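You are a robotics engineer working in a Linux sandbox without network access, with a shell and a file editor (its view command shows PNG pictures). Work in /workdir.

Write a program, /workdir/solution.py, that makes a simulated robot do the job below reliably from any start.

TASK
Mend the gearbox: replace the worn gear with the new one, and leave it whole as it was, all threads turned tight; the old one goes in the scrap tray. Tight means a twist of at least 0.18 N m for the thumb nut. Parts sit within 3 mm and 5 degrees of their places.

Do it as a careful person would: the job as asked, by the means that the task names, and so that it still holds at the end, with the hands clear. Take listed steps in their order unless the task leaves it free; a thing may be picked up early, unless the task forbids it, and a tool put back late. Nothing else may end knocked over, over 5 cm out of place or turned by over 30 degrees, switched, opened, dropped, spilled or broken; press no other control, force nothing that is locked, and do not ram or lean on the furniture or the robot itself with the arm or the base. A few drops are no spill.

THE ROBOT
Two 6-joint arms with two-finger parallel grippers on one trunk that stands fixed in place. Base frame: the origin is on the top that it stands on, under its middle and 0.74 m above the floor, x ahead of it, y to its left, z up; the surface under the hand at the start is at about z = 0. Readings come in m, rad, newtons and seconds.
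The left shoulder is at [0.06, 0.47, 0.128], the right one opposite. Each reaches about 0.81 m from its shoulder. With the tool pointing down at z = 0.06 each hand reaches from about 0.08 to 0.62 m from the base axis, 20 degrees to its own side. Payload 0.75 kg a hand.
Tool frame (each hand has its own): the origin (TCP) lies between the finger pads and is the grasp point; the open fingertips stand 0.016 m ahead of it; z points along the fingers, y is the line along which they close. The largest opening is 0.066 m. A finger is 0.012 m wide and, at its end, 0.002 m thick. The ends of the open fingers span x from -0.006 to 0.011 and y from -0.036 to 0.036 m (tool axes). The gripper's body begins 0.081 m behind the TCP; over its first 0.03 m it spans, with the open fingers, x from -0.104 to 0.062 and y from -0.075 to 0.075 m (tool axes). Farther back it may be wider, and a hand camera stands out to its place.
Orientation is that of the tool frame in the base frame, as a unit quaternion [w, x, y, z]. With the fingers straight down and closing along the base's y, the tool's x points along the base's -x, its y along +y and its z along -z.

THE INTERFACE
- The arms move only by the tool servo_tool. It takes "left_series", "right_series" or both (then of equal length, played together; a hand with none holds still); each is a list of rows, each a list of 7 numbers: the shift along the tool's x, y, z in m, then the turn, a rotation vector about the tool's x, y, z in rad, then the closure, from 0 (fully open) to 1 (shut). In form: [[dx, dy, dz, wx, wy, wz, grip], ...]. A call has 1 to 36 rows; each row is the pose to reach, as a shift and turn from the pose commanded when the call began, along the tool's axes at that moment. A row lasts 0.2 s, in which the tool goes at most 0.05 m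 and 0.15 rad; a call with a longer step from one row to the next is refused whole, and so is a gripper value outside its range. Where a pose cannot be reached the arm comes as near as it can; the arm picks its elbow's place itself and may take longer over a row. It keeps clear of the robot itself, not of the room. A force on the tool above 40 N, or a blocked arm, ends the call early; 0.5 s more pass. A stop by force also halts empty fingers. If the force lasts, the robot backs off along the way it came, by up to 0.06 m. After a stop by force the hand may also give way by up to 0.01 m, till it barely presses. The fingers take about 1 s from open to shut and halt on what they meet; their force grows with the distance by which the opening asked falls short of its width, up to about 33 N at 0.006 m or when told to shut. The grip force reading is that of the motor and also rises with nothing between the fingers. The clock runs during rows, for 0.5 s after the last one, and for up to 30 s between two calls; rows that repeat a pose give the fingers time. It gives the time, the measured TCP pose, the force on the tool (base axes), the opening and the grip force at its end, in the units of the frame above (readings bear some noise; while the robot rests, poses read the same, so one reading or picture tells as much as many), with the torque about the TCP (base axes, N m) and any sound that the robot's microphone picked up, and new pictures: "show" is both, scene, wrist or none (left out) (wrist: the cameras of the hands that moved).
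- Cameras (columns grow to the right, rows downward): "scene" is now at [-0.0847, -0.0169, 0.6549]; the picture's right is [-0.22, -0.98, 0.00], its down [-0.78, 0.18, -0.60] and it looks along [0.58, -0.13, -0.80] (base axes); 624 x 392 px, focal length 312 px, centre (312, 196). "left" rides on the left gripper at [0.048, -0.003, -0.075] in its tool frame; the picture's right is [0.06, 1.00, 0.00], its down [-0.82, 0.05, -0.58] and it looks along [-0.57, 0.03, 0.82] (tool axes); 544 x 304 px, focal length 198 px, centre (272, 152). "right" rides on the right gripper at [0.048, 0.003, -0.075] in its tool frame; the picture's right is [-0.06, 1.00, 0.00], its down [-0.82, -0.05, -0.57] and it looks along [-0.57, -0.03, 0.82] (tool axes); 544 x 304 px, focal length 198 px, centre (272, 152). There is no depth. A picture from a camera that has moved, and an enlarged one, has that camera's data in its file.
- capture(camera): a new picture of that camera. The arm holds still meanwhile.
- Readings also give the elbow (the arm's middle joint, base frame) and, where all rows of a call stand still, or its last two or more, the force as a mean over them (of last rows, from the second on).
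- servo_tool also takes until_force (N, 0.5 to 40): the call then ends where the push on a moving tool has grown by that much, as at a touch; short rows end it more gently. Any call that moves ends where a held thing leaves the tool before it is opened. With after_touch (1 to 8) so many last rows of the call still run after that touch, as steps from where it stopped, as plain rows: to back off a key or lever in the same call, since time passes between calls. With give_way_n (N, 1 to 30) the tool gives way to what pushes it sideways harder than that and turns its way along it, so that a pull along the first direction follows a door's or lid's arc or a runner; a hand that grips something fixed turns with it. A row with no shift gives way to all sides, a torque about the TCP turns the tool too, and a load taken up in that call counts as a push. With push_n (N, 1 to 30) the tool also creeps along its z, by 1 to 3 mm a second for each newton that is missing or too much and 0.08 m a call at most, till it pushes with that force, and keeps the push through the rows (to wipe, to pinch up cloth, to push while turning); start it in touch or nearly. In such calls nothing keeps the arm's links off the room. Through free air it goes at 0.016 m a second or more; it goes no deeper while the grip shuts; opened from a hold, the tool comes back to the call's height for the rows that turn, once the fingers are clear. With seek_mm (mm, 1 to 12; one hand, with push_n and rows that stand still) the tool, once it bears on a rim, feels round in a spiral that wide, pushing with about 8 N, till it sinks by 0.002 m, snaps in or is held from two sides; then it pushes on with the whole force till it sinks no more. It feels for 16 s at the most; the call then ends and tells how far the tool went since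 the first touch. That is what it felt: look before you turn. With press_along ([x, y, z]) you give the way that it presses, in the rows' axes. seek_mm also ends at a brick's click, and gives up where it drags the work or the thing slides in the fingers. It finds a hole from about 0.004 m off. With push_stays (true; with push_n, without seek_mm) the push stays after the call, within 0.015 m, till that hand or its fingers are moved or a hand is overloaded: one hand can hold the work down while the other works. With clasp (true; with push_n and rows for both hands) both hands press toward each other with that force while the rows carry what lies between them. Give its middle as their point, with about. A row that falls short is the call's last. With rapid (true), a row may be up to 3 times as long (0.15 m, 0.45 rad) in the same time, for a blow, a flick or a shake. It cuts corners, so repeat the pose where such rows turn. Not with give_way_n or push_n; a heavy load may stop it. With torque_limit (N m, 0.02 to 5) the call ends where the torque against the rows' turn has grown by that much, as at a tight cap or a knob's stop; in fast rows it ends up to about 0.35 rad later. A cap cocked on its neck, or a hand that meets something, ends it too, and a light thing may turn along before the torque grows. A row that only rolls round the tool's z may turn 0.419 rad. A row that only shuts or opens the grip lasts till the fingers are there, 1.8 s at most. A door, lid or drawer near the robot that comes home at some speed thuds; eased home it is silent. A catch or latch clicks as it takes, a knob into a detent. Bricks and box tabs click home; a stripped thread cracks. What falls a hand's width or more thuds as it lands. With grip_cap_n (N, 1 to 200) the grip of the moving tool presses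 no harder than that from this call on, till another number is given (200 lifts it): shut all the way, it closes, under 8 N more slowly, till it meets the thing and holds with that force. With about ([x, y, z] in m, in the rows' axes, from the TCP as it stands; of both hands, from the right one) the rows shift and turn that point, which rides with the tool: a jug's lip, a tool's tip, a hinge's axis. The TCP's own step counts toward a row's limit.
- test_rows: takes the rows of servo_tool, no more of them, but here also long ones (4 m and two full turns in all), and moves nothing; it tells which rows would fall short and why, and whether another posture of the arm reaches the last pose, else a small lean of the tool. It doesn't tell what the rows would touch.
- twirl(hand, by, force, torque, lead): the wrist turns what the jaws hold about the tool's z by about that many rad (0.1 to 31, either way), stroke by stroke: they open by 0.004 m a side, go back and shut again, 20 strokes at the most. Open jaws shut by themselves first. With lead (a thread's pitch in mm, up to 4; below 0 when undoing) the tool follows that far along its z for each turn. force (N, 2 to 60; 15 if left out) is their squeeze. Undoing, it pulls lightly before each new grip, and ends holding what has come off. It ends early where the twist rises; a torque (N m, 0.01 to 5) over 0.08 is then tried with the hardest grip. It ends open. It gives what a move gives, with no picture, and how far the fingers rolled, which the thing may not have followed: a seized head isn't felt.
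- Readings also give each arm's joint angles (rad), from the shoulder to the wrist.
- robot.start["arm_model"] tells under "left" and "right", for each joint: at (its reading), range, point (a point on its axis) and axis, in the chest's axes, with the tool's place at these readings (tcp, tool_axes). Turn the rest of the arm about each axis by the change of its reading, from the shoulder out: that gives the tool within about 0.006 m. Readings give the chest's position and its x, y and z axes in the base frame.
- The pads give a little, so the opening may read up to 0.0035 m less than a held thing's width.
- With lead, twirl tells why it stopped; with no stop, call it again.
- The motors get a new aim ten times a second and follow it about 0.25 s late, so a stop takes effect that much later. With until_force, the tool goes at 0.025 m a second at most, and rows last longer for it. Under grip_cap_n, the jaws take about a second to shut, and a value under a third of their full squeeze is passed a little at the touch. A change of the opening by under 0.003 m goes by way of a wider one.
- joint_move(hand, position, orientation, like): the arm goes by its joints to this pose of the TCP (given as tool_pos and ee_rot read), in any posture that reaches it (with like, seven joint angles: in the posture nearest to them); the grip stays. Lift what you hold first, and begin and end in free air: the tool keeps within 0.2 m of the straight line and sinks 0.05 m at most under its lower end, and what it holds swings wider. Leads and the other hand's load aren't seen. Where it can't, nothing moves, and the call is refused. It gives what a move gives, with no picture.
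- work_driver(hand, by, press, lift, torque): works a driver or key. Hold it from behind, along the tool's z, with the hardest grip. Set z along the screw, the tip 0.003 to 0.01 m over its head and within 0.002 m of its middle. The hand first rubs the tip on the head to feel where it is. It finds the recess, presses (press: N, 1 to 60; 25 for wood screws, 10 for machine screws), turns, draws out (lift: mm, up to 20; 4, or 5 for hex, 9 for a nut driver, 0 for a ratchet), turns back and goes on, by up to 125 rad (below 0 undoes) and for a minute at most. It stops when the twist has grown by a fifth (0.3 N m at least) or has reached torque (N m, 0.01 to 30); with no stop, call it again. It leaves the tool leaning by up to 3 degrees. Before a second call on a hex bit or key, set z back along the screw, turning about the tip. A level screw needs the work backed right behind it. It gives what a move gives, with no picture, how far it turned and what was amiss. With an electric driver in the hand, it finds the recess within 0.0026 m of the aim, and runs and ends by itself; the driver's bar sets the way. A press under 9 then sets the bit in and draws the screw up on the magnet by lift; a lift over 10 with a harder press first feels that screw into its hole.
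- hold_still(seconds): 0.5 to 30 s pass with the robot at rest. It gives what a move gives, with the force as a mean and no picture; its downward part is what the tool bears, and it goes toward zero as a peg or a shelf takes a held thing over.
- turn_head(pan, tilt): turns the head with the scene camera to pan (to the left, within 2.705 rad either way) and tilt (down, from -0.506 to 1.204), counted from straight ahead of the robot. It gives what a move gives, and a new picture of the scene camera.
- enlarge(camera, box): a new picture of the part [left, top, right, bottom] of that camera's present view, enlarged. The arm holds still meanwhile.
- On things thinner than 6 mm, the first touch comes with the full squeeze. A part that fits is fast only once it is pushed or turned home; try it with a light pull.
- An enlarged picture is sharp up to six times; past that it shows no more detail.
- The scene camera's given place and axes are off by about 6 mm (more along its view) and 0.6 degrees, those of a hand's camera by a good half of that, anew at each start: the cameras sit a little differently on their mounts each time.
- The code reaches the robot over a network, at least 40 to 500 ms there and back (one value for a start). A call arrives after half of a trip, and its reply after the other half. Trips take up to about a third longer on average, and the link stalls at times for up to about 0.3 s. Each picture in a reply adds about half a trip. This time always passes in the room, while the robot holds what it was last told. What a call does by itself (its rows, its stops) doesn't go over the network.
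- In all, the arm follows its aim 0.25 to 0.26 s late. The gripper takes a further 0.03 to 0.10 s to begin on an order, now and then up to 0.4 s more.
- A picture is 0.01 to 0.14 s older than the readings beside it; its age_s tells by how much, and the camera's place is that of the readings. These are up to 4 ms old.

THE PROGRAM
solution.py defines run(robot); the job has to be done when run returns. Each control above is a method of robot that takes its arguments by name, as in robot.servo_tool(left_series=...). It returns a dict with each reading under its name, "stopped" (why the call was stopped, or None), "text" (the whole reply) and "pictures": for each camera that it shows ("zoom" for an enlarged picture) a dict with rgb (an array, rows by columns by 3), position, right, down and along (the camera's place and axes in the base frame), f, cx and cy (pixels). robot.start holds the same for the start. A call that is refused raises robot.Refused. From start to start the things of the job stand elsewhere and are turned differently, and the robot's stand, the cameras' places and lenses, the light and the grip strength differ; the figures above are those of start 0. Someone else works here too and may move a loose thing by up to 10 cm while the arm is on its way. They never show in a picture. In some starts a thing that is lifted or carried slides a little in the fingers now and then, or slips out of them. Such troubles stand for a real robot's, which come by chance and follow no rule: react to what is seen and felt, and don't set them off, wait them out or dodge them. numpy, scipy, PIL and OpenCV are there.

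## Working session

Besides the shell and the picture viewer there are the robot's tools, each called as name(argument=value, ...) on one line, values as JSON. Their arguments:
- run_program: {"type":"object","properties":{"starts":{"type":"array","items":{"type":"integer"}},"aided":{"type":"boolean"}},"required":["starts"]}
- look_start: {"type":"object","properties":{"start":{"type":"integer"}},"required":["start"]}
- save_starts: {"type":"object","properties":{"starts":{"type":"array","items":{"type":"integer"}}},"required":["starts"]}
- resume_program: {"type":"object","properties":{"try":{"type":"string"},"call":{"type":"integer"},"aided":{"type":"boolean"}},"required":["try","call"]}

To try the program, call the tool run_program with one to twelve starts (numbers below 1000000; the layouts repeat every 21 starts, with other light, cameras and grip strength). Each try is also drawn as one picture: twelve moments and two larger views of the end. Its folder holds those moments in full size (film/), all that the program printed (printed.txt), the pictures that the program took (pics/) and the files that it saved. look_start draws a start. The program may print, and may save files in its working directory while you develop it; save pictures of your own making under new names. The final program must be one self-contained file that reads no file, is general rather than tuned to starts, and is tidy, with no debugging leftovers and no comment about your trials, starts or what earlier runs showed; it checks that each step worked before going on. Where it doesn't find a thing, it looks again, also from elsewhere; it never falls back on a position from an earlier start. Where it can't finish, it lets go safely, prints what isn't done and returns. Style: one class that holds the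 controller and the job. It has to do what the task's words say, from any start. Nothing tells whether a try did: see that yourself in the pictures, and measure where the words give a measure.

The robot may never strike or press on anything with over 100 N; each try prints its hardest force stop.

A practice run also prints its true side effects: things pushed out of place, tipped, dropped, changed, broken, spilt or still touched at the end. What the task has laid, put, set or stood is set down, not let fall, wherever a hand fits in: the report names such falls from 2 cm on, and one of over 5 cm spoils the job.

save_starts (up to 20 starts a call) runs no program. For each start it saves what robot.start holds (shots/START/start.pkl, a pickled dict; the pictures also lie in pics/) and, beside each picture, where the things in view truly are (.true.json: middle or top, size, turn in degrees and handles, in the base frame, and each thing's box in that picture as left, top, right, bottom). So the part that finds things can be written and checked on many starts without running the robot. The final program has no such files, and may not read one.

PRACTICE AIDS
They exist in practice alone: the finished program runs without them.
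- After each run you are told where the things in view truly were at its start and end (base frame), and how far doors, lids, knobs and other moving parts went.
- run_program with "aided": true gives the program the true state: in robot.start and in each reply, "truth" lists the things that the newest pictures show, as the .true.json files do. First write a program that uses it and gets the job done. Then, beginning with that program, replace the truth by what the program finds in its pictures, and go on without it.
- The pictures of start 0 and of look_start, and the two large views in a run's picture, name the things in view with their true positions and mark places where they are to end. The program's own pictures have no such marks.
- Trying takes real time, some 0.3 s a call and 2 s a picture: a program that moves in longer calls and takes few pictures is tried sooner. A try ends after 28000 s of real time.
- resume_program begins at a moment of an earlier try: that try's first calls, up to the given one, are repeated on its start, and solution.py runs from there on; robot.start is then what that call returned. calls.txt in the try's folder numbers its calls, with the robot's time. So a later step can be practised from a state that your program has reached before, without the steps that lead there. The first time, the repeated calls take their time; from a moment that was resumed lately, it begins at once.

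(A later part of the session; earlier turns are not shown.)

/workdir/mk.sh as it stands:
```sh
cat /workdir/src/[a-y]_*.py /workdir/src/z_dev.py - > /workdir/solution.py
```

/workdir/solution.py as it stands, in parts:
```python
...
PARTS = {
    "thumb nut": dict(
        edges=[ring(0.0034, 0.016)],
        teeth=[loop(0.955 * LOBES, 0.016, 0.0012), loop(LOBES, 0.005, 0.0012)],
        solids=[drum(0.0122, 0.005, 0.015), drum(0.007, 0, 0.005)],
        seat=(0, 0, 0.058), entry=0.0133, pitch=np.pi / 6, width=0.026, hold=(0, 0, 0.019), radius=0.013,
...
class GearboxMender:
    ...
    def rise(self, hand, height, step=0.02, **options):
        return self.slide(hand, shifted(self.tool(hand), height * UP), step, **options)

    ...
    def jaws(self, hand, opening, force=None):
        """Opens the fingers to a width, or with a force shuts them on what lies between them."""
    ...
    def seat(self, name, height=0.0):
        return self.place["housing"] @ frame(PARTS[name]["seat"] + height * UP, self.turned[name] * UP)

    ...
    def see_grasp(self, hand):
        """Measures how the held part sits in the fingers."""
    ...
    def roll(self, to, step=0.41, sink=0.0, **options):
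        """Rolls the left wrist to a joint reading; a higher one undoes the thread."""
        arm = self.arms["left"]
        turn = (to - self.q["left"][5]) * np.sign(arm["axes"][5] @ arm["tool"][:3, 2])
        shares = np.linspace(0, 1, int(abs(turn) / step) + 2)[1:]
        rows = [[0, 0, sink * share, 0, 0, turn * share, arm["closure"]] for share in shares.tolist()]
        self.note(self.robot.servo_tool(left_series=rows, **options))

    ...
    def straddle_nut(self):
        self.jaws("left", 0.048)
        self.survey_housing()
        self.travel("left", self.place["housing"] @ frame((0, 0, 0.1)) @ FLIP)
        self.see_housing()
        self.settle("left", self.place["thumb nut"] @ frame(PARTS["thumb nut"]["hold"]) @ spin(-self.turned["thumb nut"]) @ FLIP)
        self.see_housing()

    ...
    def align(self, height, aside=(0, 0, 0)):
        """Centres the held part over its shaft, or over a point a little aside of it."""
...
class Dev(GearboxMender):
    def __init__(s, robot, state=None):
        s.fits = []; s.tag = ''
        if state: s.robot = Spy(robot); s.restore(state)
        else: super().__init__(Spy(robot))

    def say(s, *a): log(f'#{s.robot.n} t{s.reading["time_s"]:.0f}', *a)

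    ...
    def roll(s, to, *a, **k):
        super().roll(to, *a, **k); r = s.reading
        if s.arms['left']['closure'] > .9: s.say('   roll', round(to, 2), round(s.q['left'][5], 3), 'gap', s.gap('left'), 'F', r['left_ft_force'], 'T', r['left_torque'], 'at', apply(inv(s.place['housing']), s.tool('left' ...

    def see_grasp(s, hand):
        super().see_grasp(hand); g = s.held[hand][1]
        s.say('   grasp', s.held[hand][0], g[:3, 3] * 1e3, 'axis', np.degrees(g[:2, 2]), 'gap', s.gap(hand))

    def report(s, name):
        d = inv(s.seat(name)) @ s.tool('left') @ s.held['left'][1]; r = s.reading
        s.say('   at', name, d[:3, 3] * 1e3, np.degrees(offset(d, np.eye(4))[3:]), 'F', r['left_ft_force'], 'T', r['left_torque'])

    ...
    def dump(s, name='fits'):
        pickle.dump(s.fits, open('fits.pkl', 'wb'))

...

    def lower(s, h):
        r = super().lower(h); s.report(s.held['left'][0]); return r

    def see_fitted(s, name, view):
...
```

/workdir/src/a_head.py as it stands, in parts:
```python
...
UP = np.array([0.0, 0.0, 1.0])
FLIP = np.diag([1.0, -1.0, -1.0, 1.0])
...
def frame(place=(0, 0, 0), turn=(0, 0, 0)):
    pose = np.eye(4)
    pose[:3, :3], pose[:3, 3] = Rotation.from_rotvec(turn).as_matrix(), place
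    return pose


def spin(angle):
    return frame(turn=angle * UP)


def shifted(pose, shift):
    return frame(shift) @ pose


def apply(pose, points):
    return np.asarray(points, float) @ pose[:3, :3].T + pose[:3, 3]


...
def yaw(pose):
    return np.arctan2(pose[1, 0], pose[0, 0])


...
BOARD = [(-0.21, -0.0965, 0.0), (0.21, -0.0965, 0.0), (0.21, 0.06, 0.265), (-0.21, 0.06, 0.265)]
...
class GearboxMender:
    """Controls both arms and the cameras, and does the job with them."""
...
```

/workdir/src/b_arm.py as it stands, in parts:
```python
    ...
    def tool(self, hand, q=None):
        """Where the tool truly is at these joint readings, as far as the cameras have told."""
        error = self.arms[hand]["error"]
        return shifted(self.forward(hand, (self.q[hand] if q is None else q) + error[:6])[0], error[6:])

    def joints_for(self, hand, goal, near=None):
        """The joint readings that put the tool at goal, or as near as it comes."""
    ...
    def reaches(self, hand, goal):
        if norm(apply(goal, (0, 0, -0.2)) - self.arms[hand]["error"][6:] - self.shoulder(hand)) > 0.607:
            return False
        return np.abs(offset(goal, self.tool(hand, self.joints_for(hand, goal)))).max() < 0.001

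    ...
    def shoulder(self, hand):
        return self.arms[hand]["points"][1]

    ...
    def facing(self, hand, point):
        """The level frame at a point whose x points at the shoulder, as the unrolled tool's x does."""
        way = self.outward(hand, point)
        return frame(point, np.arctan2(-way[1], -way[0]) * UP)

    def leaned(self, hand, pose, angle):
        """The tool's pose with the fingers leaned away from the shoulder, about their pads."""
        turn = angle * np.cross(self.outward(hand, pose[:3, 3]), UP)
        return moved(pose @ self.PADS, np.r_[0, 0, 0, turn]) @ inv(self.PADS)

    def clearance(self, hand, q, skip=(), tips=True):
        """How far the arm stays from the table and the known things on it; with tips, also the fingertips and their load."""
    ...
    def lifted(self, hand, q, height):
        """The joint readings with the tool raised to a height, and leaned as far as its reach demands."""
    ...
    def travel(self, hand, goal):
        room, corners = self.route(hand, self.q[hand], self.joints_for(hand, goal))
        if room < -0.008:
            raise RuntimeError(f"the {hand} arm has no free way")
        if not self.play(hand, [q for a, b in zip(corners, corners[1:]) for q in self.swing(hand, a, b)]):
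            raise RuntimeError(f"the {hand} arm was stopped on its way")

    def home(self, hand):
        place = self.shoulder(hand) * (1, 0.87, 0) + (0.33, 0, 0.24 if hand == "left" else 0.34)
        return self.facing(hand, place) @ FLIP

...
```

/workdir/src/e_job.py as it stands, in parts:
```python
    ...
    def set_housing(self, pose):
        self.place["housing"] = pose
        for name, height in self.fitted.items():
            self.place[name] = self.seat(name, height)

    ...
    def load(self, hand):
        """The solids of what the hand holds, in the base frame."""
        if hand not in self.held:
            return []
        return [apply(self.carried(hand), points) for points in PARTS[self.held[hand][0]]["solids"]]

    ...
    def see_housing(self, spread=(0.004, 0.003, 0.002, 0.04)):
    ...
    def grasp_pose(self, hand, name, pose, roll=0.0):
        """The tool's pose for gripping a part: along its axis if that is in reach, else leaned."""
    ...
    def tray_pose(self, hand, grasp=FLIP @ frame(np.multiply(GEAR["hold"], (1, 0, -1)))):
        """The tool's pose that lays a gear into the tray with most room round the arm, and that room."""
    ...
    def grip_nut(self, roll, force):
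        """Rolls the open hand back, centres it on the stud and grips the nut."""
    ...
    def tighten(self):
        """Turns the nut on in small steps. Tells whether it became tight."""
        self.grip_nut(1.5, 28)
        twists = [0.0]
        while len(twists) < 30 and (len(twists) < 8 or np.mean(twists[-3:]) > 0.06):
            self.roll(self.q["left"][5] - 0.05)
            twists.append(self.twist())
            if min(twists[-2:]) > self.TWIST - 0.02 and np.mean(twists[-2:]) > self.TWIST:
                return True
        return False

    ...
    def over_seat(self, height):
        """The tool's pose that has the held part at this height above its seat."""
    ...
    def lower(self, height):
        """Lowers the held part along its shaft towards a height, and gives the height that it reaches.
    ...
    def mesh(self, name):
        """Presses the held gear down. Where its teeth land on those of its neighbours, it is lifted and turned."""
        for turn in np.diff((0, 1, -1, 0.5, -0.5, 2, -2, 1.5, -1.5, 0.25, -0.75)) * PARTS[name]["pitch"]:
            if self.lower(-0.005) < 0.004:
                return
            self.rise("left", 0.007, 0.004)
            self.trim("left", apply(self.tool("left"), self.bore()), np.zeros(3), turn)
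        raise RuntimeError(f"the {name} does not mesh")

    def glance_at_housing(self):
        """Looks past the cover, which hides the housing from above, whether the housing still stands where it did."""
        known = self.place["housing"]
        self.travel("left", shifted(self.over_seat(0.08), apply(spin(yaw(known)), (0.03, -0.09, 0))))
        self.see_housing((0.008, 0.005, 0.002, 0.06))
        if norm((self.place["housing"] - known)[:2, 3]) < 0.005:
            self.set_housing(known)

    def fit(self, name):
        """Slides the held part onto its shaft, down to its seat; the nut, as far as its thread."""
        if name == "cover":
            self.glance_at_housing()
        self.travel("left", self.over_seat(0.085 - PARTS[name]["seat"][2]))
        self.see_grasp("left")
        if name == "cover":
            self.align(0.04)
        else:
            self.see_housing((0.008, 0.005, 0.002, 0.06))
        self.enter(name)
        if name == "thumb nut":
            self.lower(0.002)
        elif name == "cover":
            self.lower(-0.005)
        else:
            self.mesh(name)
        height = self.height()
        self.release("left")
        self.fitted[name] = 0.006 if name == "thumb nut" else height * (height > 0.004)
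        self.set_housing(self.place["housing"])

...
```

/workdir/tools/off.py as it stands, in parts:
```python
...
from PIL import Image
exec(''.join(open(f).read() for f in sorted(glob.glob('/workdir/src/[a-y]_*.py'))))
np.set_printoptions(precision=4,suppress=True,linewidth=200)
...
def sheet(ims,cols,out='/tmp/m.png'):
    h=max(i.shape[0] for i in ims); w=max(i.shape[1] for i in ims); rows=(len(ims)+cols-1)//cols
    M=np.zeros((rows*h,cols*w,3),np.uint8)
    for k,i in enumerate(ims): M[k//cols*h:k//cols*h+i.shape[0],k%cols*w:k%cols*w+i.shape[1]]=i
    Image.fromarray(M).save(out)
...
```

View /tmp/m.png

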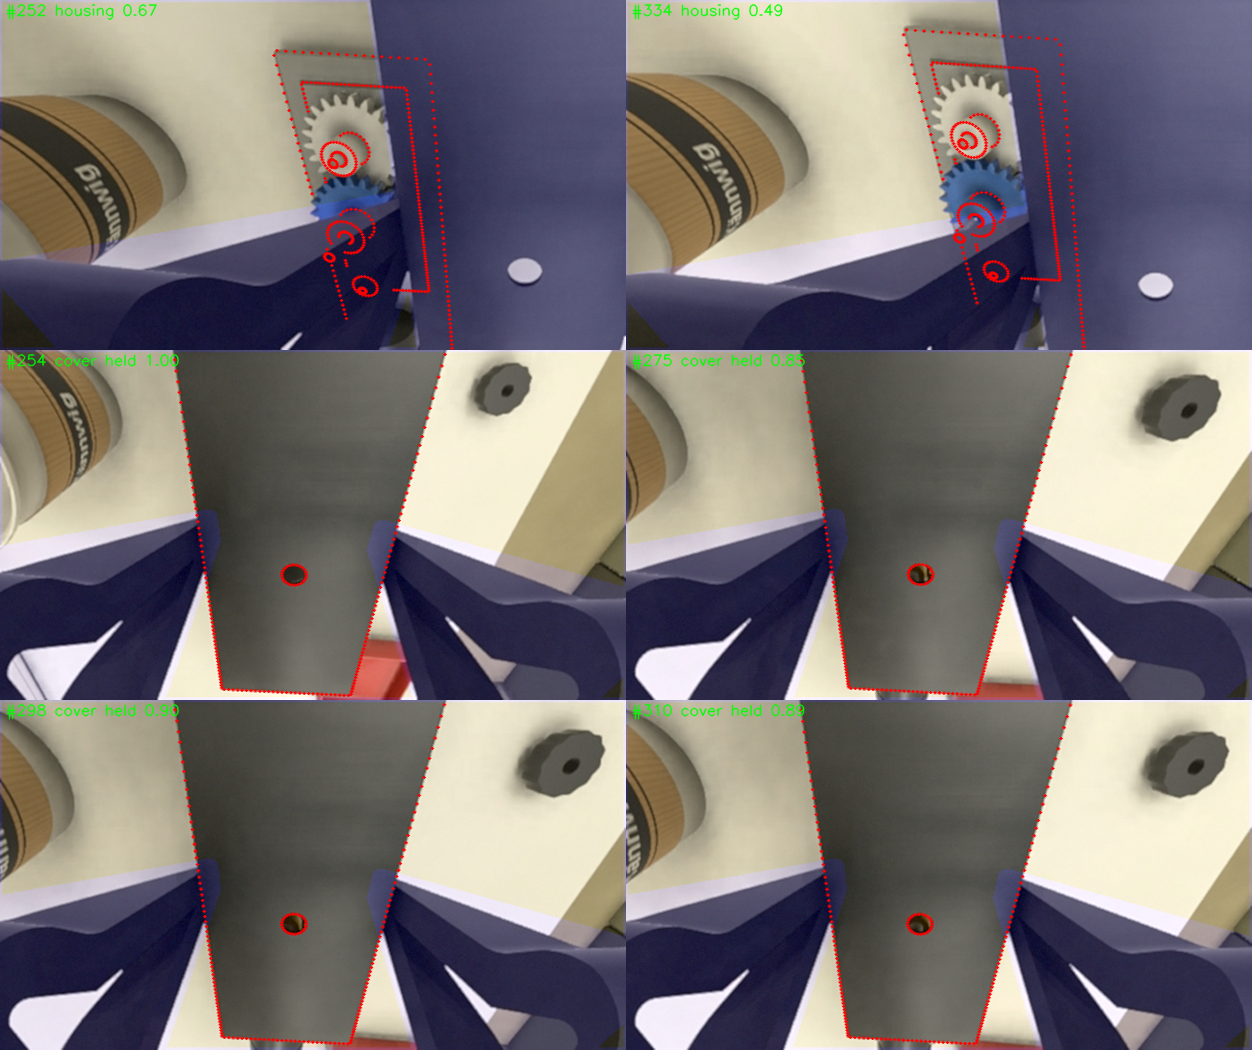

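```bash
cd /workdir; awk '/STEP scrap/{f=1} f' runs/026_start26/log.txt | grep -v "truth [tbgdp]" | sed -e 's/ F \[.*//' | cut -c1-120; awk '/STEP put_in new/{f=1} /at new/{f=0} f' runs/026_start26/log.txt | head -14| cut -c1-120
```

```text
#354 t564 STEP scrap
#354 t564    route left 25 top 240 to [390.1 408.9 240. ]
#357 t570    identify scene worn gear [110.72  27.75] [111.31  27.48   1.56] -2 tilt 1 0.86
#358 t570    identify scene tray [645.66 -66.29] [638.17 -67.56   4.72] 152 tilt 1 0.86
#359 t570    identify scene cup [257.52 -32.72] [273.29 -33.69   0.24] 0 tilt 1 0.44
#359 t570    tray_pose left -1000 False
#359 t570    tray_pose right -8 41
#360 t580    route right 30 top 343 to [117.51  24.48  79.  ]
#364 t589    fit cup [-3.65 -0.3   1.93] [ 0.01  0.23 -0.01] 1.0
#366 t591    fit worn gear [-19.52   6.29  -0.12] [ 3.32  1.9  -5.08] 0.75
#366 t591    route right 1000 top 78 to [112.7   16.42  48.69]
#368 t595    fit worn gear [ 0.67 -2.05  1.03] [-0.02 -0.01 -0.29] 0.69
#369 t596    settle 1 [-0.05  0.72  1.97] [ 0.19 -0.13  0.  ]
#370 t596    fit worn gear [ 0.93 -1.24  0.05] [ 0.03  0.06 -0.17] 0.74
#373 t600    settle 3 [-0.8   0.    0.42] [ 0.47 -0.32  0.31]
#376 t604    fit worn gear held [-0.02 -0.07 -0.52] [-0.   -0.04 -0.53] 0.77
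#376 t604    grasp worn gear [ 2.94 -0.01 30.61] axis [-0.72 -0.13] gap 0.0145
#376 t604    tray_pose right -7 41
#376 t604    route right 19 top 328 to [616.19 -82.81  83.98]
   #378 STOP stopped in row 3 (right hand): the held thing left the tool; the commanded pose is now the measured one
   #378 ['heard: thud']
#378 t614 TROUBLE RuntimeError('the right arm was stopped on its way')
      truth worn gear [0.519, 0.045, 0.013] 67.0 0
#379 t615 STEP scrap
#379 t615    route right 50 top 340 to [ 390.1 -408.9  340. ]
#382 t620    identify scene tray [645.66 -66.29] [638.16 -67.56   4.72] 152 tilt 1 0.86
#383 t620    identify scene cup [257.52 -32.72] [273.37 -33.6    2.17] 0 tilt 1 0.47
#384 t620    identify scene cup [490.3   51.08] [472.23  35.55  -0.3 ] 0 tilt 0 -0.6
#386 t620    identify scene worn gear [522.32  53.35] [520.84  49.42   4.78] 9 tilt 1 0.89
#386 t620    tray_pose left -1000 False
#386 t620    tray_pose right -8 41
#387 t632    route left 47 top 244 to [503.44  60.29  80.85]
#389 t637    fit worn gear [ 3.93  0.29 -1.66] [0.99 1.05 1.57] 0.75
#389 t637    route left 26 top 82 to [519.94  53.63  51.7 ]
#391 t642    fit worn gear [-0.19 -1.04  0.31] [ 0.04 -0.37 -0.09] 0.77
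#399 t651    settle 8 [-0.1  -0.88 -0.06] [-0.07 -0.49 -0.16]
#400 t651    fit worn gear [ 1.42 -3.91  2.13] [ 0.02 -0.01  0.49] 0.53
#400 t651    fit worn gear [ 1.45 -4.    2.05] [ 0.03 -0.04  0.51] 0.55
#400 t651    fit worn gear [ 2.14 -5.73  0.17] [ 0.03 -0.14  0.47] 0.78
#403 t656    settle 3 [ 0.06 -0.65 -0.19] [-0.19  0.11 -0.06]
#406 t659    fit worn gear held [ 1.06 -3.2   2.09] [ 0.41 -0.55 -1.23] 0.53
#406 t659    fit worn gear held [ 2.16 -4.36  0.9 ] [ 1.32 -4.32  2.64] 0.69
#406 t659    fit worn gear held [ 2.5  -4.79  0.57] [ 0.9  -5.41  3.68] 0.76
#406 t659    grasp worn gear [ 2.47 -0.25 29.04] axis [-13.2    1.38] gap 0.0148
#407 t659    route left 29 top 164 to [128.86  38.16  43.83]
#409 t678    fit worn gear held [ 0.12  0.71 -3.28] [ 1.31 -0.3   3.05] 0.53
#409 t678    fit worn gear held [ 0.04  0.57 -3.69] [ 4.53 -0.83  3.32] 0.76
#409 t678    grasp worn gear [ 4.96  0.02 32.21] axis [-17.53   0.32] gap 0.0147
#414 t686    route left 26 top 240 to [390.1 408.9 240. ]
#416 t693    route right 30 top 341 to [132.92  19.54  79.  ]
#419 t701    fit worn gear [-11.46 -17.58   0.06] [-0.57  3.53 -1.9 ] 0.75
#419 t701    route right 1000 top 81 to [127.7   10.98  48.94]
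#421 t704    fit worn gear [ 2.97 -0.2   0.85] [-0.22  0.16 -0.21] 0.67
#424 t708    settle 3 [-0.17 -0.73 -0.33] [-0.44 -0.2   0.03]
#425 t708    fit worn gear [ 1.24  0.45 -0.12] [-0.06  0.03 -0.17] 0.7
#428 t711    settle 3 [-0.46  0.16  0.38] [ 0.19 -0.49  0.72]
#431 t714    fit worn gear held [-0.02 -0.8  -0.07] [-0.76  0.06 -0.26] 0.81
#431 t714    grasp worn gear [ 2.95  0.14 29.75] axis [-0.81 -0.55] gap 0.0143
#431 t714    tray_pose right -8 41
#431 t714    route right 17 top 286 to [616.73 -82.58  83.19]
#434 t727    fit worn gear held [ 0.01 -0.35 -0.17] [-1.9  -0.24 -2.13] 0.83
#434 t727    grasp worn gear [ 3.75 -0.1  29.9 ] axis [-2.62  0.09] gap 0.0143
#435 t727    fit tray [ -6.47   8.8  -12.34] [-0.1  -4.42 -3.02] 0.77
#435 t727    tray_pose right -3 41
#435 t727    route right 1000 top 89 to [616.61 -91.56  83.35]
#437 t729    fit worn gear held [-0.   -0.05  0.05] [-0.1   0.13  0.03] 0.79
#437 t729    grasp worn gear [ 3.83 -0.08 29.85] axis [-2.75 -0.02] gap 0.0143
#442 t736    identify right worn gear [628.34 -84.28] [639.16 -77.08  13.24] -5 tilt 35 0.9
#442 t736    route right 25 top 340 to [ 390.1 -408.9  340. ]
      truth worn gear [0.62, -0.076, 0.017] 16.0 0
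#162 t292 STEP put_in new gear
#163 t293    route left 25 top 85 to [242.86 136.25  85.49]
#165 t295    fit new gear [ 4.44  4.08 -4.53] [1.   0.53 0.69] 0.64
#165 t295    fit new gear [ 4.41  4.03 -4.64] [0.94 0.67 0.83] 0.62
#165 t295    fit new gear [ 4.4   4.05 -4.59] [0.96 0.68 0.78] 0.62
#165 t295    route left 24 top 87 to [259.15 137.31  53.1 ]
#167 t302    fit new gear [ 0.4  -0.37  0.64] [ 0.39 -0.43  0.15] 0.7
#168 t303    settle 1 [ 0.01 -0.31 -0.65] [ 0.15 -0.02 -0.03]
#169 t303    fit new gear [0.16 0.09 0.45] [0.12 0.07 0.26] 0.74
#169 t303    settle 0 [-0.08 -0.3  -1.13] [ 0.04 -0.09 -0.08]
#172 t307    fit new gear held [-0.05  0.1   0.63] [-0.34  0.19 -0.3 ] 0.8
#172 t307    grasp new gear [ 2.12  0.05 26.54] axis [0.41 0.08] gap 0.015
#172 t307    route left 22 top 123 to [371.56  78.45 113.43]
#174 t311    fit new gear held [ 0.17 -0.27 -0.55] [ 0.16 -0.01  0.17] 0.82
```

View /workdir/runs/026_start26/film.png

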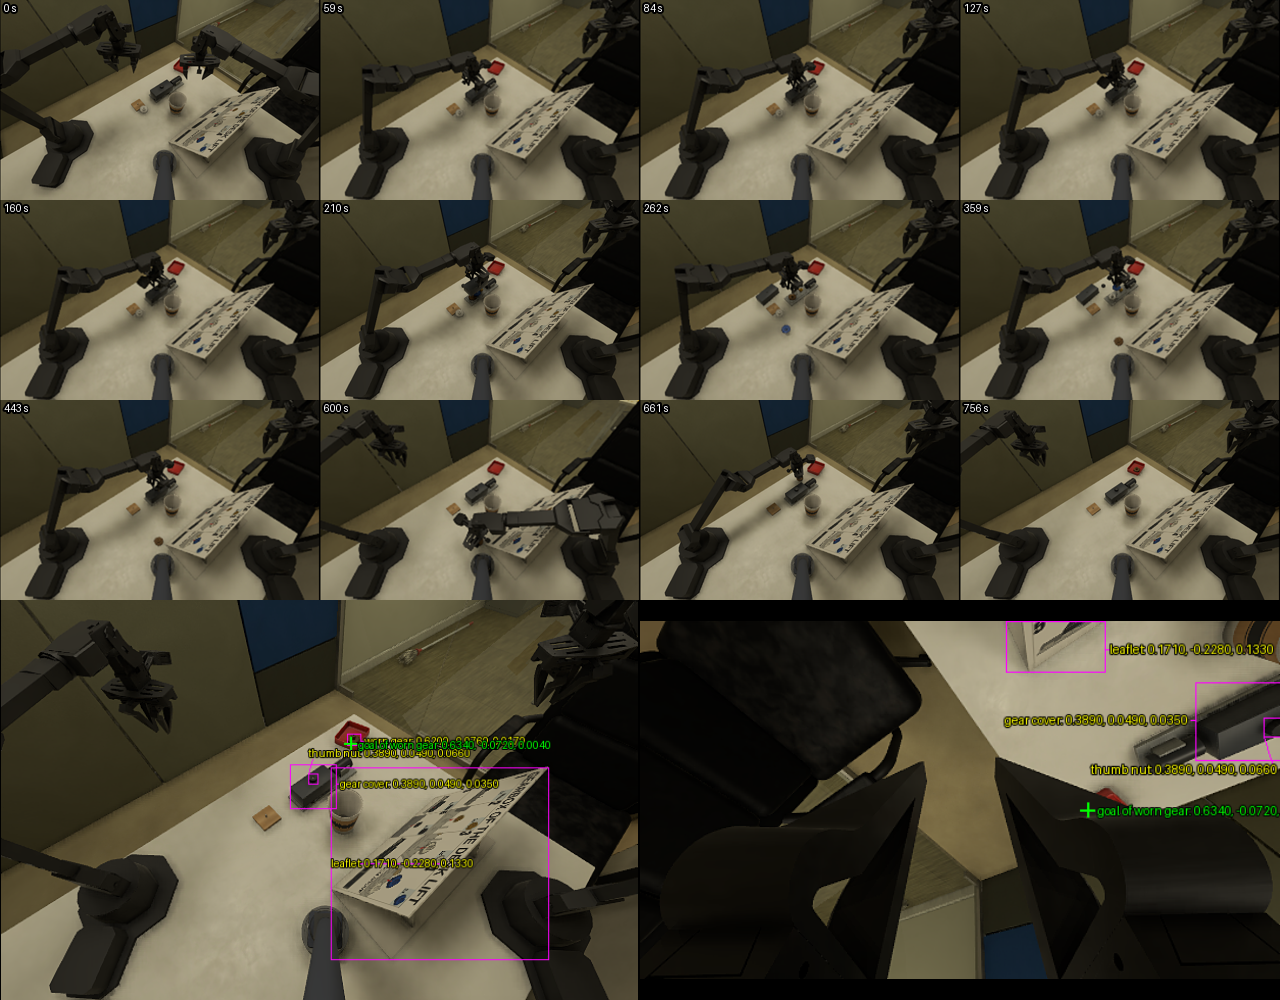

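```bash
cd /workdir; for r in 025_start0 025_start34 026_start26 026_start27 026_start30; do echo $r; awk '/torque grew/{f=1} /put_back/{f=0} f' runs/$r/log.txt | grep " roll " | sed -e 's/.*roll \([^ ]*\) \([^ ]*\) .* T \[.*, \(.*\)\] at.*/\2:\3/' | tr '\n' ' '; echo; done; python - <<'E'
exec(open('/workdir/tools/off.py').read())
fs=sorted(glob.glob('runs/026_start26/pics/*.png'))[-4:]; print(fs)
sheet([np.clip(np.array(Image.open(f).convert('RGB'))*1.8,0,255).astype(np.uint8) for f in fs],2)
E
```

```text
025_start0
-0.402:-0.13 1.453:0.21 1.41:0.24 1.354:0.26 1.309:0.32 1.26:0.3 1.208:0.3 1.159:0.26 1.109:0.22 1.056:0.19 1.008:0.14 0.955:0.23 0.909:0.31 0.861:0.36 
025_start34
-0.409:-0.19 1.465:0.29 1.42:0.32 1.372:0.32 1.322:0.41 
026_start26
-0.508:-0.09 1.443:0.23 1.393:0.23 1.348:0.26 1.298:0.33 1.249:0.33 
026_start27
-0.707:-0.11 1.462:0.13 1.42:0.2 1.368:0.25 1.318:0.24 1.273:0.29 1.223:0.29 1.175:0.31 1.122:0.36 1.076:0.38 
026_start30
-0.744:-0.09 1.442:0.19 1.393:0.26 1.345:0.29 1.293:0.26 1.247:0.31 1.195:0.33 1.144:0.4 
['runs/026_start26/pics/475_zoom.png', 'runs/026_start26/pics/476_right.png', 'runs/026_start26/pics/478_zoom.png', 'runs/026_start26/pics/483_zoom.png']
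```

View /tmp/m.png

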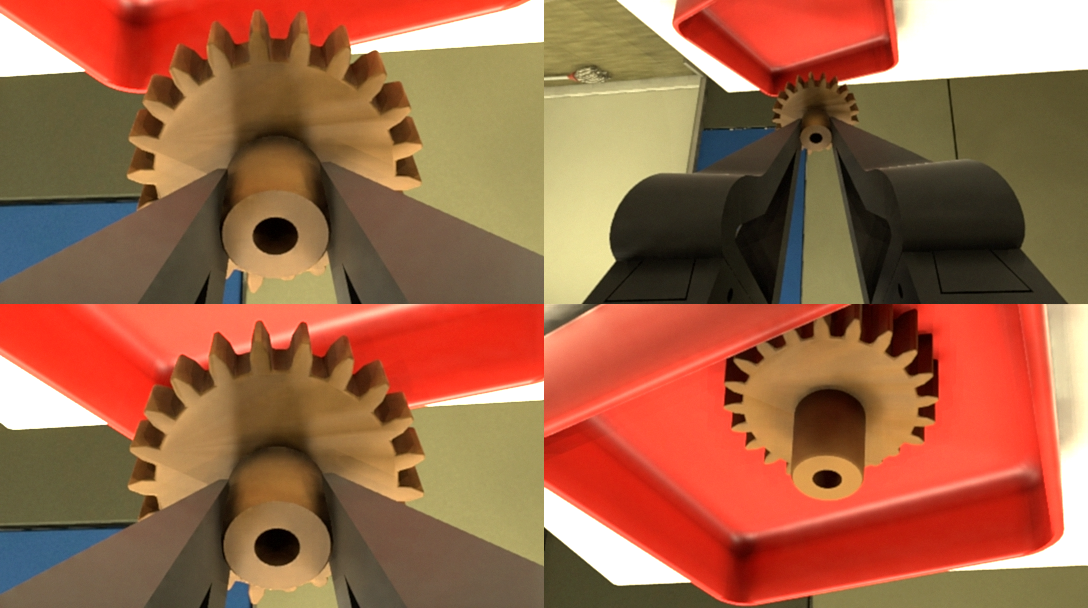

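```bash
cd /workdir; cat > tools/ed.py <<'E'
import re
H,B,C,S,J,Z=('/workdir/src/'+f for f in ('a_head.py','b_arm.py','c_eye.py','d_survey.py','e_job.py','z_dev.py'))
def sub(f,a,b):
    s=open(f).read(); assert s.count(a)==1,(f,a,s.count(a)); open(f,'w').write(s.replace(a,b))
def method(f,name,text):
    """replaces a method (with its decorator kept) by text"""
    s=open(f).read(); m=list(re.finditer(r'^    def '+name+r'\(.*?(?=^    def |^    @|^    # ---|\Z)',s,re.S|re.M)); assert len(m)==1,(name,len(m))
    tail=s[m[0].end():]; open(f,'w').write(s[:m[0].start()]+(text.strip('\n')+'\n\n' if text.strip() else '')+tail)
E
python - <<'E'
exec(open('/workdir/tools/ed.py').read())
method(B,'route','''
    def room_along(self, hand, corners, least):
        """The room on a way through these joint readings, or some value below least. A load is kept from over the cup."""
        ends, room = np.array([self.tool(hand, q)[:3, 3] for q in (corners[0], corners[-1])]), 1.0
        way = np.vstack([np.linspace(a, b, int(np.abs((b - a) / (1, 1, 1, 3, 3, 5)).max() / 0.04) + 2)
                         for a, b in zip(corners, corners[1:])])
        for q in self.random.permutation(way):
            place = self.tool(hand, q)[:3, 3]
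            if norm((place - ends) * (4, 4, 1), axis=1).min() > 0.03:
                room = min(room, self.clearance(hand, q))
                if hand in self.held and "cup" in self.place:
                    room = min(room, max(0.008, norm((place - self.place["cup"][:3, 3])[:2]) - 0.05))
            if room < least:
                break
        return room

    def route(self, hand, start, end):
        """The lowest way up, across and down that is clear of the things. Gives the room on it and its corners."""
        best = (-1.0, None)
        for height in np.arange(min(self.tool(hand, q)[2, 3] for q in (start, end)), 0.42, 0.015):
            a, b = self.lifted(hand, start, height), self.lifted(hand, end, height)
            for via in ([], [np.r_[b[0], a[1:]]], [np.r_[a[0], b[1:]]]):
                corners = [start, a, *via, b, end]
                room = self.room_along(hand, corners, best[0] + 0.002)
                if room >= best[0] + 0.002:
                    best = room, corners
                if best[0] > 0.017:
                    return best
        return best
''')
method(J,'glance_at_housing','''
    def glance_at_housing(self):
        """Looks past the cover, which hides the housing from above, whether the housing still stands where it did."""
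        known = self.place["housing"]
        self.travel("left", shifted(self.over_seat(0.08), apply(spin(yaw(known)), (0.03, -0.09, 0))))
        self.see_housing((0.012, 0.006, 0.04, 0.06))
        seen = self.place["housing"]
        self.set_housing(known)
        return norm((seen - known)[:2, 3]) < 0.016
''')
sub(J,'''        if name == "cover":
            self.glance_at_housing()
''','''        if name == "cover" and not self.glance_at_housing():
            raise RuntimeError("the housing has been moved")
''')
sub(J,"if self.lower(-0.005) < 0.004:","if self.lower(-0.005) < 0.006:")
sub(J,"height * (height > 0.004)","height * (height > 0.006)")
sub(J,"self.grip_nut(1.5, 28)","self.grip_nut(1.5, 200)")
E
cat > /tmp/a.py <<'E'
exec(open('/workdir/tools/off.py').read())
for r in ('025_start0','025_start34','026_start26','026_start27','026_start30'):
    m=GearboxMender.__new__(GearboxMender); m.__dict__.update(pickle.load(open(f'runs/{r}/state_put_back.pkl','rb')))
    if r=='025_start34': m.place['leaflet']=frame((.132,-.245,0),np.radians(148)*UP)
    m.q['left']=m.joints_for('left',m.home('left'))
    g=m.grasp_pose('right','worn gear',m.place['worn gear']); m.held['right']='worn gear',inv(g)@m.place.pop('worn gear'); m.reading['right_finger_gap']=.015
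    q=m.joints_for('right',shifted(g,.03*UP)); room,goal=m.tray_pose('right',m.held['right'][1]); t0=time.time()
    rm,c=m.route('right',q,m.joints_for('right',shifted(goal,.04*UP)))
    print(r,round(room*1e3),round(rm*1e3),round(time.time()-t0,1),[tuple((m.tool('right',x)[:3,3]*1e3).astype(int).tolist()) for x in c], m.place['cup'][:2,3])
E
python /tmp/a.py
```

```text
025_start0 26 18 0.7 [(132, 34, 58), (132, 34, 118), (142, 103, 118), (530, -132, 118), (530, -132, 80)] [ 0.2832 -0.0352]
025_start34 28 27 0.9 [(117, 17, 58), (117, 17, 133), (123, 73, 133), (529, -188, 133), (529, -188, 78)] [ 0.2337 -0.0692]
026_start26 -8 17 1.8 [(118, 34, 58), (118, 33, 284), (615, -83, 282), (616, -82, 82)] [ 0.274  -0.0315]
026_start27 29 18 1.0 [(118, -48, 59), (118, -48, 119), (129, 32, 119), (518, -253, 119), (518, -253, 74)] [ 0.2739 -0.1099]
026_start30 28 18 2.6 [(75, 61, 58), (75, 57, 299), (524, -258, 298), (524, -258, 76)] [ 0.2679 -0.1083]
```

```bash
cd /workdir; cat > /tmp/a.py <<'E'
exec(open('/workdir/tools/off.py').read())
for r in ('026_start26','026_start30'):
    m=GearboxMender.__new__(GearboxMender); m.__dict__.update(pickle.load(open(f'runs/{r}/state_put_back.pkl','rb')))
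    g=m.grasp_pose('right','worn gear',m.place['worn gear']); m.held['right']='worn gear',inv(g)@m.place.pop('worn gear'); m.reading['right_finger_gap']=.015
    print(r, apply(m.place['leaflet'],BOARD).round(3).tolist())
    for rad in (.4,.45,.5,.55,.6,.65):
        row=[]
        for b in np.arange(1.5,.4,-.1):
            p=m.shoulder('right')*(1,1,0)+(rad*np.cos(b),rad*np.sin(b),0); ok=None
            for h in np.arange(.06,.36,.02):
                q=m.lifted('right',m.joints_for('right',m.facing('right',p+.03*UP)@FLIP),h) if rad<.58 else None
                if q is None:
                    for lean in np.arange(0,1.3,.1):
                        G=m.leaned('right',m.facing('right',p+h*UP)@FLIP,lean)
                        if m.reaches('right',G): break
                    q=m.joints_for('right',G)
                if m.clearance('right',q)>.015: ok=h; break
            row.append(int(ok*1e3+.5) if ok else -1)
        print(rad,row)
E
python /tmp/a.py
```

```text
026_start26 [[0.388, -0.312, 0.003], [0.102, -0.004, -0.003], [-0.015, -0.108, 0.262], [0.271, -0.416, 0.268]]
0.4 [200, 160, 120, 80, 60, 60, 60, 60, 60, 60, 60]
0.45 [140, 100, 100, 160, 160, 160, 60, 60, 60, 60, 60]
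0.5 [60, 60, 120, 160, 160, 160, 60, 60, 60, 60, 60]
0.55 [200, 200, 200, 200, 200, 100, 200, 200, 200, 200, 80]
0.6 [220, 220, 220, 220, 180, 180, 180, 180, 180, 180, 180]
0.65 [220, 220, 220, 220, 160, 160, 220, 220, 220, 220, 160]
026_start30 [[0.355, -0.326, 0.007], [0.059, -0.028, 0.005], [-0.049, -0.133, 0.274], [0.247, -0.431, 0.275]]
0.4 [140, 100, 60, 160, 160, 160, 160, 60, 60, 60, 60]
0.45 [60, 60, 60, 160, 160, 160, 160, 60, 60, 60, 80]
0.5 [60, 60, 60, 60, 60, 120, 120, 120, 100, 80, 80]
0.55 [240, 200, 240, 240, 240, 240, 240, 240, 240, 240, 240]
0.6 [220, 220, 220, 220, 220, 220, 220, 220, 220, 220, 220]
0.65 [260, 220, 260, 260, 260, 260, 260, 260, 260, 260, 260]
```

```bash
cd /workdir; python - <<'E'
exec(open('/workdir/tools/ed.py').read())
sub(Z,'''    def lower(s, h):
        r =''','''    def lower(s, h):
        n = s.held['left'][0]; d = inv(s.seat(n)) @ s.tool('left') @ s.held['left'][1]; s.say('   before', n, apply(d, (0, 0, .043 if n == 'cover' else 0)) * 1e3)
        r =''')
sub(Z,"s.fits = []; s.tag = ''\n        if state","s.fits = []; s.tag = ''\n        if state")
E
sh mk.sh <<'E'


class X(Dev):
    def probe(s, tag):
        s.grip_nut(0, 200); out = []
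        for i in range(9):
            s.roll(s.q['left'][5] + 0.05); out.append(s.reading['left_torque'][2])
        s.say('PROBE', tag, out)

    def unscrew(s):
        s.straddle_nut(); s.probe('first'); s.jaws('left', .048); s.roll(0); s.rise('left', .02); super().unscrew()

    def screw_on(s):
        super().screw_on(); s.straddle_nut(); s.probe('last'); s.jaws('left', .048); s.roll(0); s.rise('left', .03)

    def scrap(s): pass

    def enter(s, name):
        entry = PARTS[name]['entry']
        if name != 'cover':
            for way in ((1, 0), (0, 0), (2, 0), (1, 1), (1, -1), (3, 0), (-1, 0), (1, 0)):
                s.align(entry + 0.006, 0.0013 * s.place['housing'][:3, :2] @ way)
                k = next((i + 1 for i in range(2) if s.lower(entry - 0.008) < entry - 0.0035), 0)
                s.say('TRY', name, way, k)
                if k and way[1] == 0:
                    s.see_grasp('left'); s.see_housing(); s.say('ENTERED'); s.report(name)
                s.rise('left', entry + 0.008 - s.height(), 0.008)
        super().enter(name)


def run(robot):
    s = X(robot)
    try: s.run()
    finally: s.dump()
E
python -m py_compile solution.py
```

```text
(no output)
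```

run_program(starts=[27,19], aided=true)

```text
start 27: the program ran to its end; ended at 935 s after 726 calls; force stops 0; side effects: none; picture: runs/027_start27/film.png
truly, at the start (base frame, m): gear middle [0.338, 0.106, 0.021], turned -65.0 degrees; gear cover middle [0.389, -0.021, 0.035], turned 135.0 degrees; thumb nut middle [0.389, -0.021, 0.066], turned 135.0 degrees; scrap tray top [0.522, -0.251, 0.004], turned 173.0 degrees; leaflet middle [0.22, -0.304, 0.133], turned 139.0 degrees; paper cup middle [0.279, -0.11, 0.056], turned 120.0 degrees; drive housing middle [0.418, -0.051, 0.036], turned 135.0 degrees; scrap tray middle [0.522, -0.251, 0.014], turned 173.0 degrees
truly, at the end (base frame, m): brass pinion middle [0.403, -0.042, 0.039], turned 136.0 degrees; gear middle [0.354, 0.006, 0.031], turned -60.0 degrees; blue double gear middle [0.379, -0.018, 0.036], turned 134.0 degrees; gear cover middle [0.379, -0.018, 0.035], turned 136.0 degrees; thumb nut middle [0.378, -0.018, 0.066], turned 123.0 degrees; worn gear middle [0.119, -0.05, 0.013], turned 98.0 degrees; scrap tray top [0.522, -0.251, 0.004], turned 173.0 degrees; drive housing middle [0.408, -0.047, 0.036], turned 136.0 degrees; paper cup middle [0.279, -0.11, 0.056], turned 120.0 degrees; scrap tray middle [0.522, -0.251, 0.014], turned 173.0 degrees; leaflet middle [0.22, -0.304, 0.133], turned 139.0 degrees
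The gearbox is mended and tight, and the worn gear lies in the scrap tray.

start 19: the program ran to its end; ended at 1086 s after 665 calls; force stops 0; side effects: none; picture: runs/027_start19/film.png
truly, at the start (base frame, m): gear middle [0.175, 0.121, 0.013], turned 15.0 degrees; gear cover middle [0.354, 0.085, 0.035], turned 135.0 degrees; thumb nut middle [0.354, 0.085, 0.066], turned 135.0 degrees; scrap tray top [0.584, -0.018, 0.004], turned 132.0 degrees; paper cup middle [0.244, -0.004, 0.056], turned 120.0 degrees; drive housing middle [0.383, 0.055, 0.036], turned 135.0 degrees; leaflet middle [0.172, -0.26, 0.133], turned 128.0 degrees; scrap tray middle [0.584, -0.018, 0.014], turned 132.0 degrees
truly, at the end (base frame, m): gear cover middle [0.346, 0.095, 0.035], turned 135.0 degrees; thumb nut middle [0.346, 0.095, 0.066], turned 126.0 degrees; worn gear middle [0.101, 0.027, 0.013], turned 90.0 degrees; scrap tray top [0.584, -0.018, 0.004], turned 132.0 degrees; drive housing middle [0.375, 0.066, 0.036], turned 135.0 degrees; paper cup middle [0.244, -0.004, 0.056], turned 120.0 degrees; scrap tray middle [0.584, -0.018, 0.014], turned 132.0 degrees; leaflet middle [0.172, -0.26, 0.133], turned 128.0 degrees
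The gearbox is mended and tight, and the worn gear lies in the scrap tray.
```

```bash
cd /workdir; for r in 027_start27 027_start19; do echo == $r; grep -E "PROBE|TRY|ENTERED|before| at [ndct]|TROUBLE|STOP" runs/$r/log.txt | grep -v " roll " | sed -e 's/ F \[.*//' -e 's/^#[0-9]* t[0-9]* *//' -e 's/at [a-z ]* \(\[[^]]*\]\).*/-> \1/' -e 's/before [a-z ]* /B/' | tr -s ' ' | awk '{printf "%s ", $0} /TRY|PROBE/{print ""}' | awk '{print}' | cut -c1-230; done
```

```text
== 027_start27
PROBE first [-0.12, -0.1, -0.1, -0.12, -0.1, -0.06, -0.06, -0.06, -0.05] 
B[ 0.73 -0.32 37.64] -> [ 0.34 -0.14 25.57] TRY new gear (1, 0) 1 
ENTERED -> [ 2. -0.53 24.76] B[-0.21 -0.07 38.04] -> [-3.06 1.04 32.42] B[-3.06 1.04 32.42] -> [-5.8 1.72 31.69] TRY new gear (0, 0) 0 
B[ 1.65 -0.74 38.92] -> [ 0.82 -0.26 23.74] TRY new gear (2, 0) 1 
ENTERED -> [ 0.46 -0.51 23.78] B[ 0.77 1.7 37.78] -> [-2.13 3.22 32.65] B[-2.13 3.22 32.65] -> [-5.32 4.56 32.22] TRY new gear (1, 1) 0 
B[ 0.74 -1.62 37.56] -> [-1.43 -1.12 32.53] B[-1.43 -1.12 32.53] -> [-3.5 -0.32 32.52] TRY new gear (1, -1) 0 
B[ 3.31 -0.29 36.93] -> [ 2.1 0.16 32.43] B[ 2.1 0.16 32.43] -> [ 0.59 1.27 32.32] TRY new gear (3, 0) 0 
B[-1.54 0.45 38.79] -> [-3.8 0.65 32.57] B[-3.8 0.65 32.57] -> [-5.89 1.55 32.44] TRY new gear (-1, 0) 0 
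B[ 1.2 -0.13 37.94] -> [-0.23 -0.28 25.33] TRY new gear (1, 0) 1 
ENTERED -> [ 0.06 -0.46 24.86] B[-0.61 0.6 37.38] -> [-0.43 0.1 29.69] B[-0.43 0.1 29.69] -> [-0.11 -0.08 25.1 ] B[-0.11 -0.08 25.1 ] -> [ 0.03 -0.07 0.19] B[ 1.83 -0.72 55.12] -> [ 1.23 -0.29 49.25] TRY double gear (1, 0) 1 
ENTERED -> [ 0.99 -0.09 48.65] B[ 0.42 -0.9 58.47] -> [ 0.62 0.27 50.42] B[ 0.62 0.27 50.42] -> [ 0.56 0.35 49.92] TRY double gear (0, 0) 0 
B[ 2.73 0.16 60.17] -> [ 0.68 0.79 44.69] TRY double gear (2, 0) 1 
ENTERED -> [ 1.71 0.6 44.17] B[ 0.8 1.33 61.01] -> [-1.09 2.33 53.4 ] B[-1.09 2.33 53.4 ] -> [-3.76 3.01 52.96] TRY double gear (1, 1) 0 
B[ 1.85 -1.49 58.82] -> [ 0.99 -1.11 52.64] B[ 0.99 -1.11 52.64] -> [ 0.11 0.15 47.36] TRY double gear (1, -1) 2 
B[ 4.05 -0.46 59.89] -> [ 2.66 0.49 52.8 ] B[ 2.66 0.49 52.8 ] -> [ 0.24 0.81 47.68] TRY double gear (3, 0) 2 
ENTERED -> [ 0.99 0.43 47.24] B[-1.25 -0.06 59.51] -> [-2.63 1.2 52.74] B[-2.63 1.2 52.74] -> [-3.17 1.16 52.74] TRY double gear (-1, 0) 0 
B[ 0.78 0.07 57.95] -> [ 1.57 -0.64 48.88] TRY double gear (1, 0) 1 
ENTERED -> [ 1.49 -0.09 48.83] B[-0.37 0.16 61.07] -> [-1.23 0.36 52.4 ] B[-1.23 0.36 52.4 ] -> [-1.78 0.54 52.39] B[ 0.46 0.08 57.46] -> [ 0.54 0.26 45.3 ] B[ 0.54 0.26 45.3 ] -> [ 0.56 0.73 -0.02] B[ 0.24 0.27 64.16] -> [-1.2 -0
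ENTERED -> [ 1. -0.04 6.42] B[ 0.39 -0.12 17.24] -> [1.19 0.16 6.57] TRY thumb nut (0, 0) 1 
ENTERED -> [ 0.99 -0.03 6.29] B[ 1.93 0.36 20.48] -> [1.25 0.15 6.61] TRY thumb nut (2, 0) 1 
ENTERED -> [ 1.05 -0.04 6.31] B[ 0.72 1.12 21.76] -> [0.87 0.07 5.99] TRY thumb nut (1, 1) 1 
B[ 1.3 -0.81 16.25] -> [ 1.38 -0.08 10.47] B[ 1.38 -0.08 10.47] -> [1.1 0.17 5.98] TRY thumb nut (1, -1) 2 
 #554 STOP stopped in row 1 (left hand): the arm was blocked; the commanded pose is now the measured one B[-2.73 -0.34 21.08] -> [-4.57 0.45 12.78] B[-4.57 0.45 12.78] -> [-5.27 0.55 12.87] TRY thumb nut (3, 0) 0 
B[-0.95 0.67 19.12] -> [-0.54 -0.24 4.71] TRY thumb nut (-1, 0) 1 
ENTERED -> [ 0.76 -0.28 6.44] B[-5.22 0.31 18.87] -> [-5.48 0.18 11.85] B[-5.48 0.18 11.85] -> [-5.99 0.11 11.84] TRY thumb nut (1, 0) 0 
B[ 0.04 0.27 18.3 ] -> [-0.13 0. 7.79] B[-0.13 0. 7.79] -> [ 0.18 -0.06 4.98]  #670 STOP stopped in row 13 (left hand): the torque grew by the amount asked; the commanded pose is now the measured one PROBE last [-0.3, -0.24, -0.25
== 027_start19
PROBE first [-0.14, -0.11, -0.07, -0.07, -0.08, -0.06, -0.05, -0.05, -0.07] 
B[ 1.4 0.15 38.92] -> [ 0.93 -0.48 22.96] TRY new gear (1, 0) 1 
ENTERED -> [ 0.06 -0.46 22.67] B[ 1.02 -0.78 36.45] -> [-1.43 0.97 32.46] B[-1.43 0.97 32.46] -> [-3.41 1.52 32.16] TRY new gear (0, 0) 0 
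B[ 2.3 -0.76 36.52] -> [-0.41 0.4 24.26] TRY new gear (2, 0) 1 
ENTERED -> [-0.39 0.17 23.36] B[ 1.22 0.73 38.92] -> [ 0.73 1.44 31.42] B[ 0.73 1.44 31.42] -> [ 0.12 1.61 31.63] TRY new gear (1, 1) 0 
B[ 1.59 -1.14 37.59] -> [-0.35 -0.03 22.82] TRY new gear (1, -1) 1 
B[ 3.59 -0.66 36.19] -> [ 2.42 0.29 31.6 ] B[ 2.42 0.29 31.6 ] -> [ 2.27 0.33 31.69] TRY new gear (3, 0) 0 
B[-2.03 0.24 38.14] -> [-4.2 1.32 31.74] B[-4.2 1.32 31.74] -> [-6.15 2.01 31.45] TRY new gear (-1, 0) 0 
B[ 1.5 -0.05 38.63] -> [ 1.47 0.08 32.05] B[ 1.47 0.08 32.05] -> [ 0.93 0.31 32.05] TRY new gear (1, 0) 0 
B[ 0.96 0.12 38.58] -> [ 0.15 0.3 22.95] B[ 0.15 0.3 22.95] -> [-0.04 0.1 1.41] B[ 1.11 0.03 61.24] -> [ 0.99 0.08 46.19] TRY double gear (1, 0) 1 
ENTERED -> [ 1. 0.21 45.91] B[-0.02 -0.58 60.97] -> [ 0.32 -0.15 43.13] TRY double gear (0, 0) 1 
ENTERED -> [ 0.12 -0.45 43.12] B[ 2.49 -0. 59.36] -> [ 1.68 0.31 52.58] B[ 1.68 0.31 52.58] -> [ 1.24 0.82 52.79] TRY double gear (2, 0) 0 
B[ 1.91 1.47 58.49] -> [ 1.68 2. 52.82] B[ 1.68 2. 52.82] -> [ 1.29 2.08 52.83] TRY double gear (1, 1) 0 
B[ 1.54 -1.9 59.99] -> [ 0.62 0.23 43.96] TRY double gear (1, -1) 1 
B[ 4.11 0.05 59.01] -> [ 3.93 -0.28 52.63] B[ 3.93 -0.28 52.63] -> [ 3.3 -0.14 52.63] TRY double gear (3, 0) 0 
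B[-5.78 0.07 59.25] -> [-7.38 0.16 52.47] B[-7.38 0.16 52.47] -> [-9.04 0.59 52.07] TRY double gear (-1, 0) 0 
B[ 1.54 -0.2 61.07] -> [ 1.02 -0.76 42.53] TRY double gear (1, 0) 1 
ENTERED -> [ 1.59 -0.47 42.06] B[-0.29 -0.27 60.02] -> [-0.54 -0.04 52.44] B[-0.54 -0.04 52.44] -> [-1.48 0.48 52.34] B[-0.22 -0.08 60.03] -> [ 0.37 -0.4 43.21] B[ 0.37 -0.4 43.21] -> [ 1.52 -1.16 0.01] B[-0.1 -0.67 62.27] -> [-0.
ENTERED -> [ 0.08 -0.05 6.69] B[-0.32 0.25 19.71] -> [ 0. -0.11 6.19] TRY thumb nut (0, 0) 1 
ENTERED -> [0.42 0. 6.67] B[ 3.19 0.14 21.41] -> [ 1.61 0.47 13.43] B[ 1.61 0.47 13.43] -> [-0.06 0.46 6.35] TRY thumb nut (2, 0) 2 
ENTERED -> [0.6 0.06 6.65] B[ 1.31 1.75 19.84] -> [-0.07 2.18 13.84] B[-0.07 2.18 13.84] -> [-0.58 2.63 13.84] TRY thumb nut (1, 1) 0 
B[ 1.23 -1.8 18.31] -> [ 1.65 -0.09 6.84] TRY thumb nut (1, -1) 1 
B[ 3.97 -0.42 20.34] -> [ 3.91 -0.3 13.44] B[ 3.91 -0.3 13.44] -> [ 3.63 -0.25 13.44] TRY thumb nut (3, 0) 0 
B[-1.06 -0.69 20.62] -> [-2.52 -0.31 13.92] B[-2.52 -0.31 13.92] -> [-3.17 -0.2 13.92] TRY thumb nut (-1, 0) 0 
B[ 1.42 -0.02 19.38] -> [1.19 0.27 6.67] TRY thumb nut (1, 0) 1 
ENTERED -> [0.63 0.09 6.53] B[-0.6 0.01 19.65] -> [0.15 0.11 4.58] B[0.15 0.11 4.58] -> [0.2 0.08 4.48]  #625 STOP stopped in row 13 (left hand): the torque grew by the amount asked; the commanded pose is now the measured one PROB
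```

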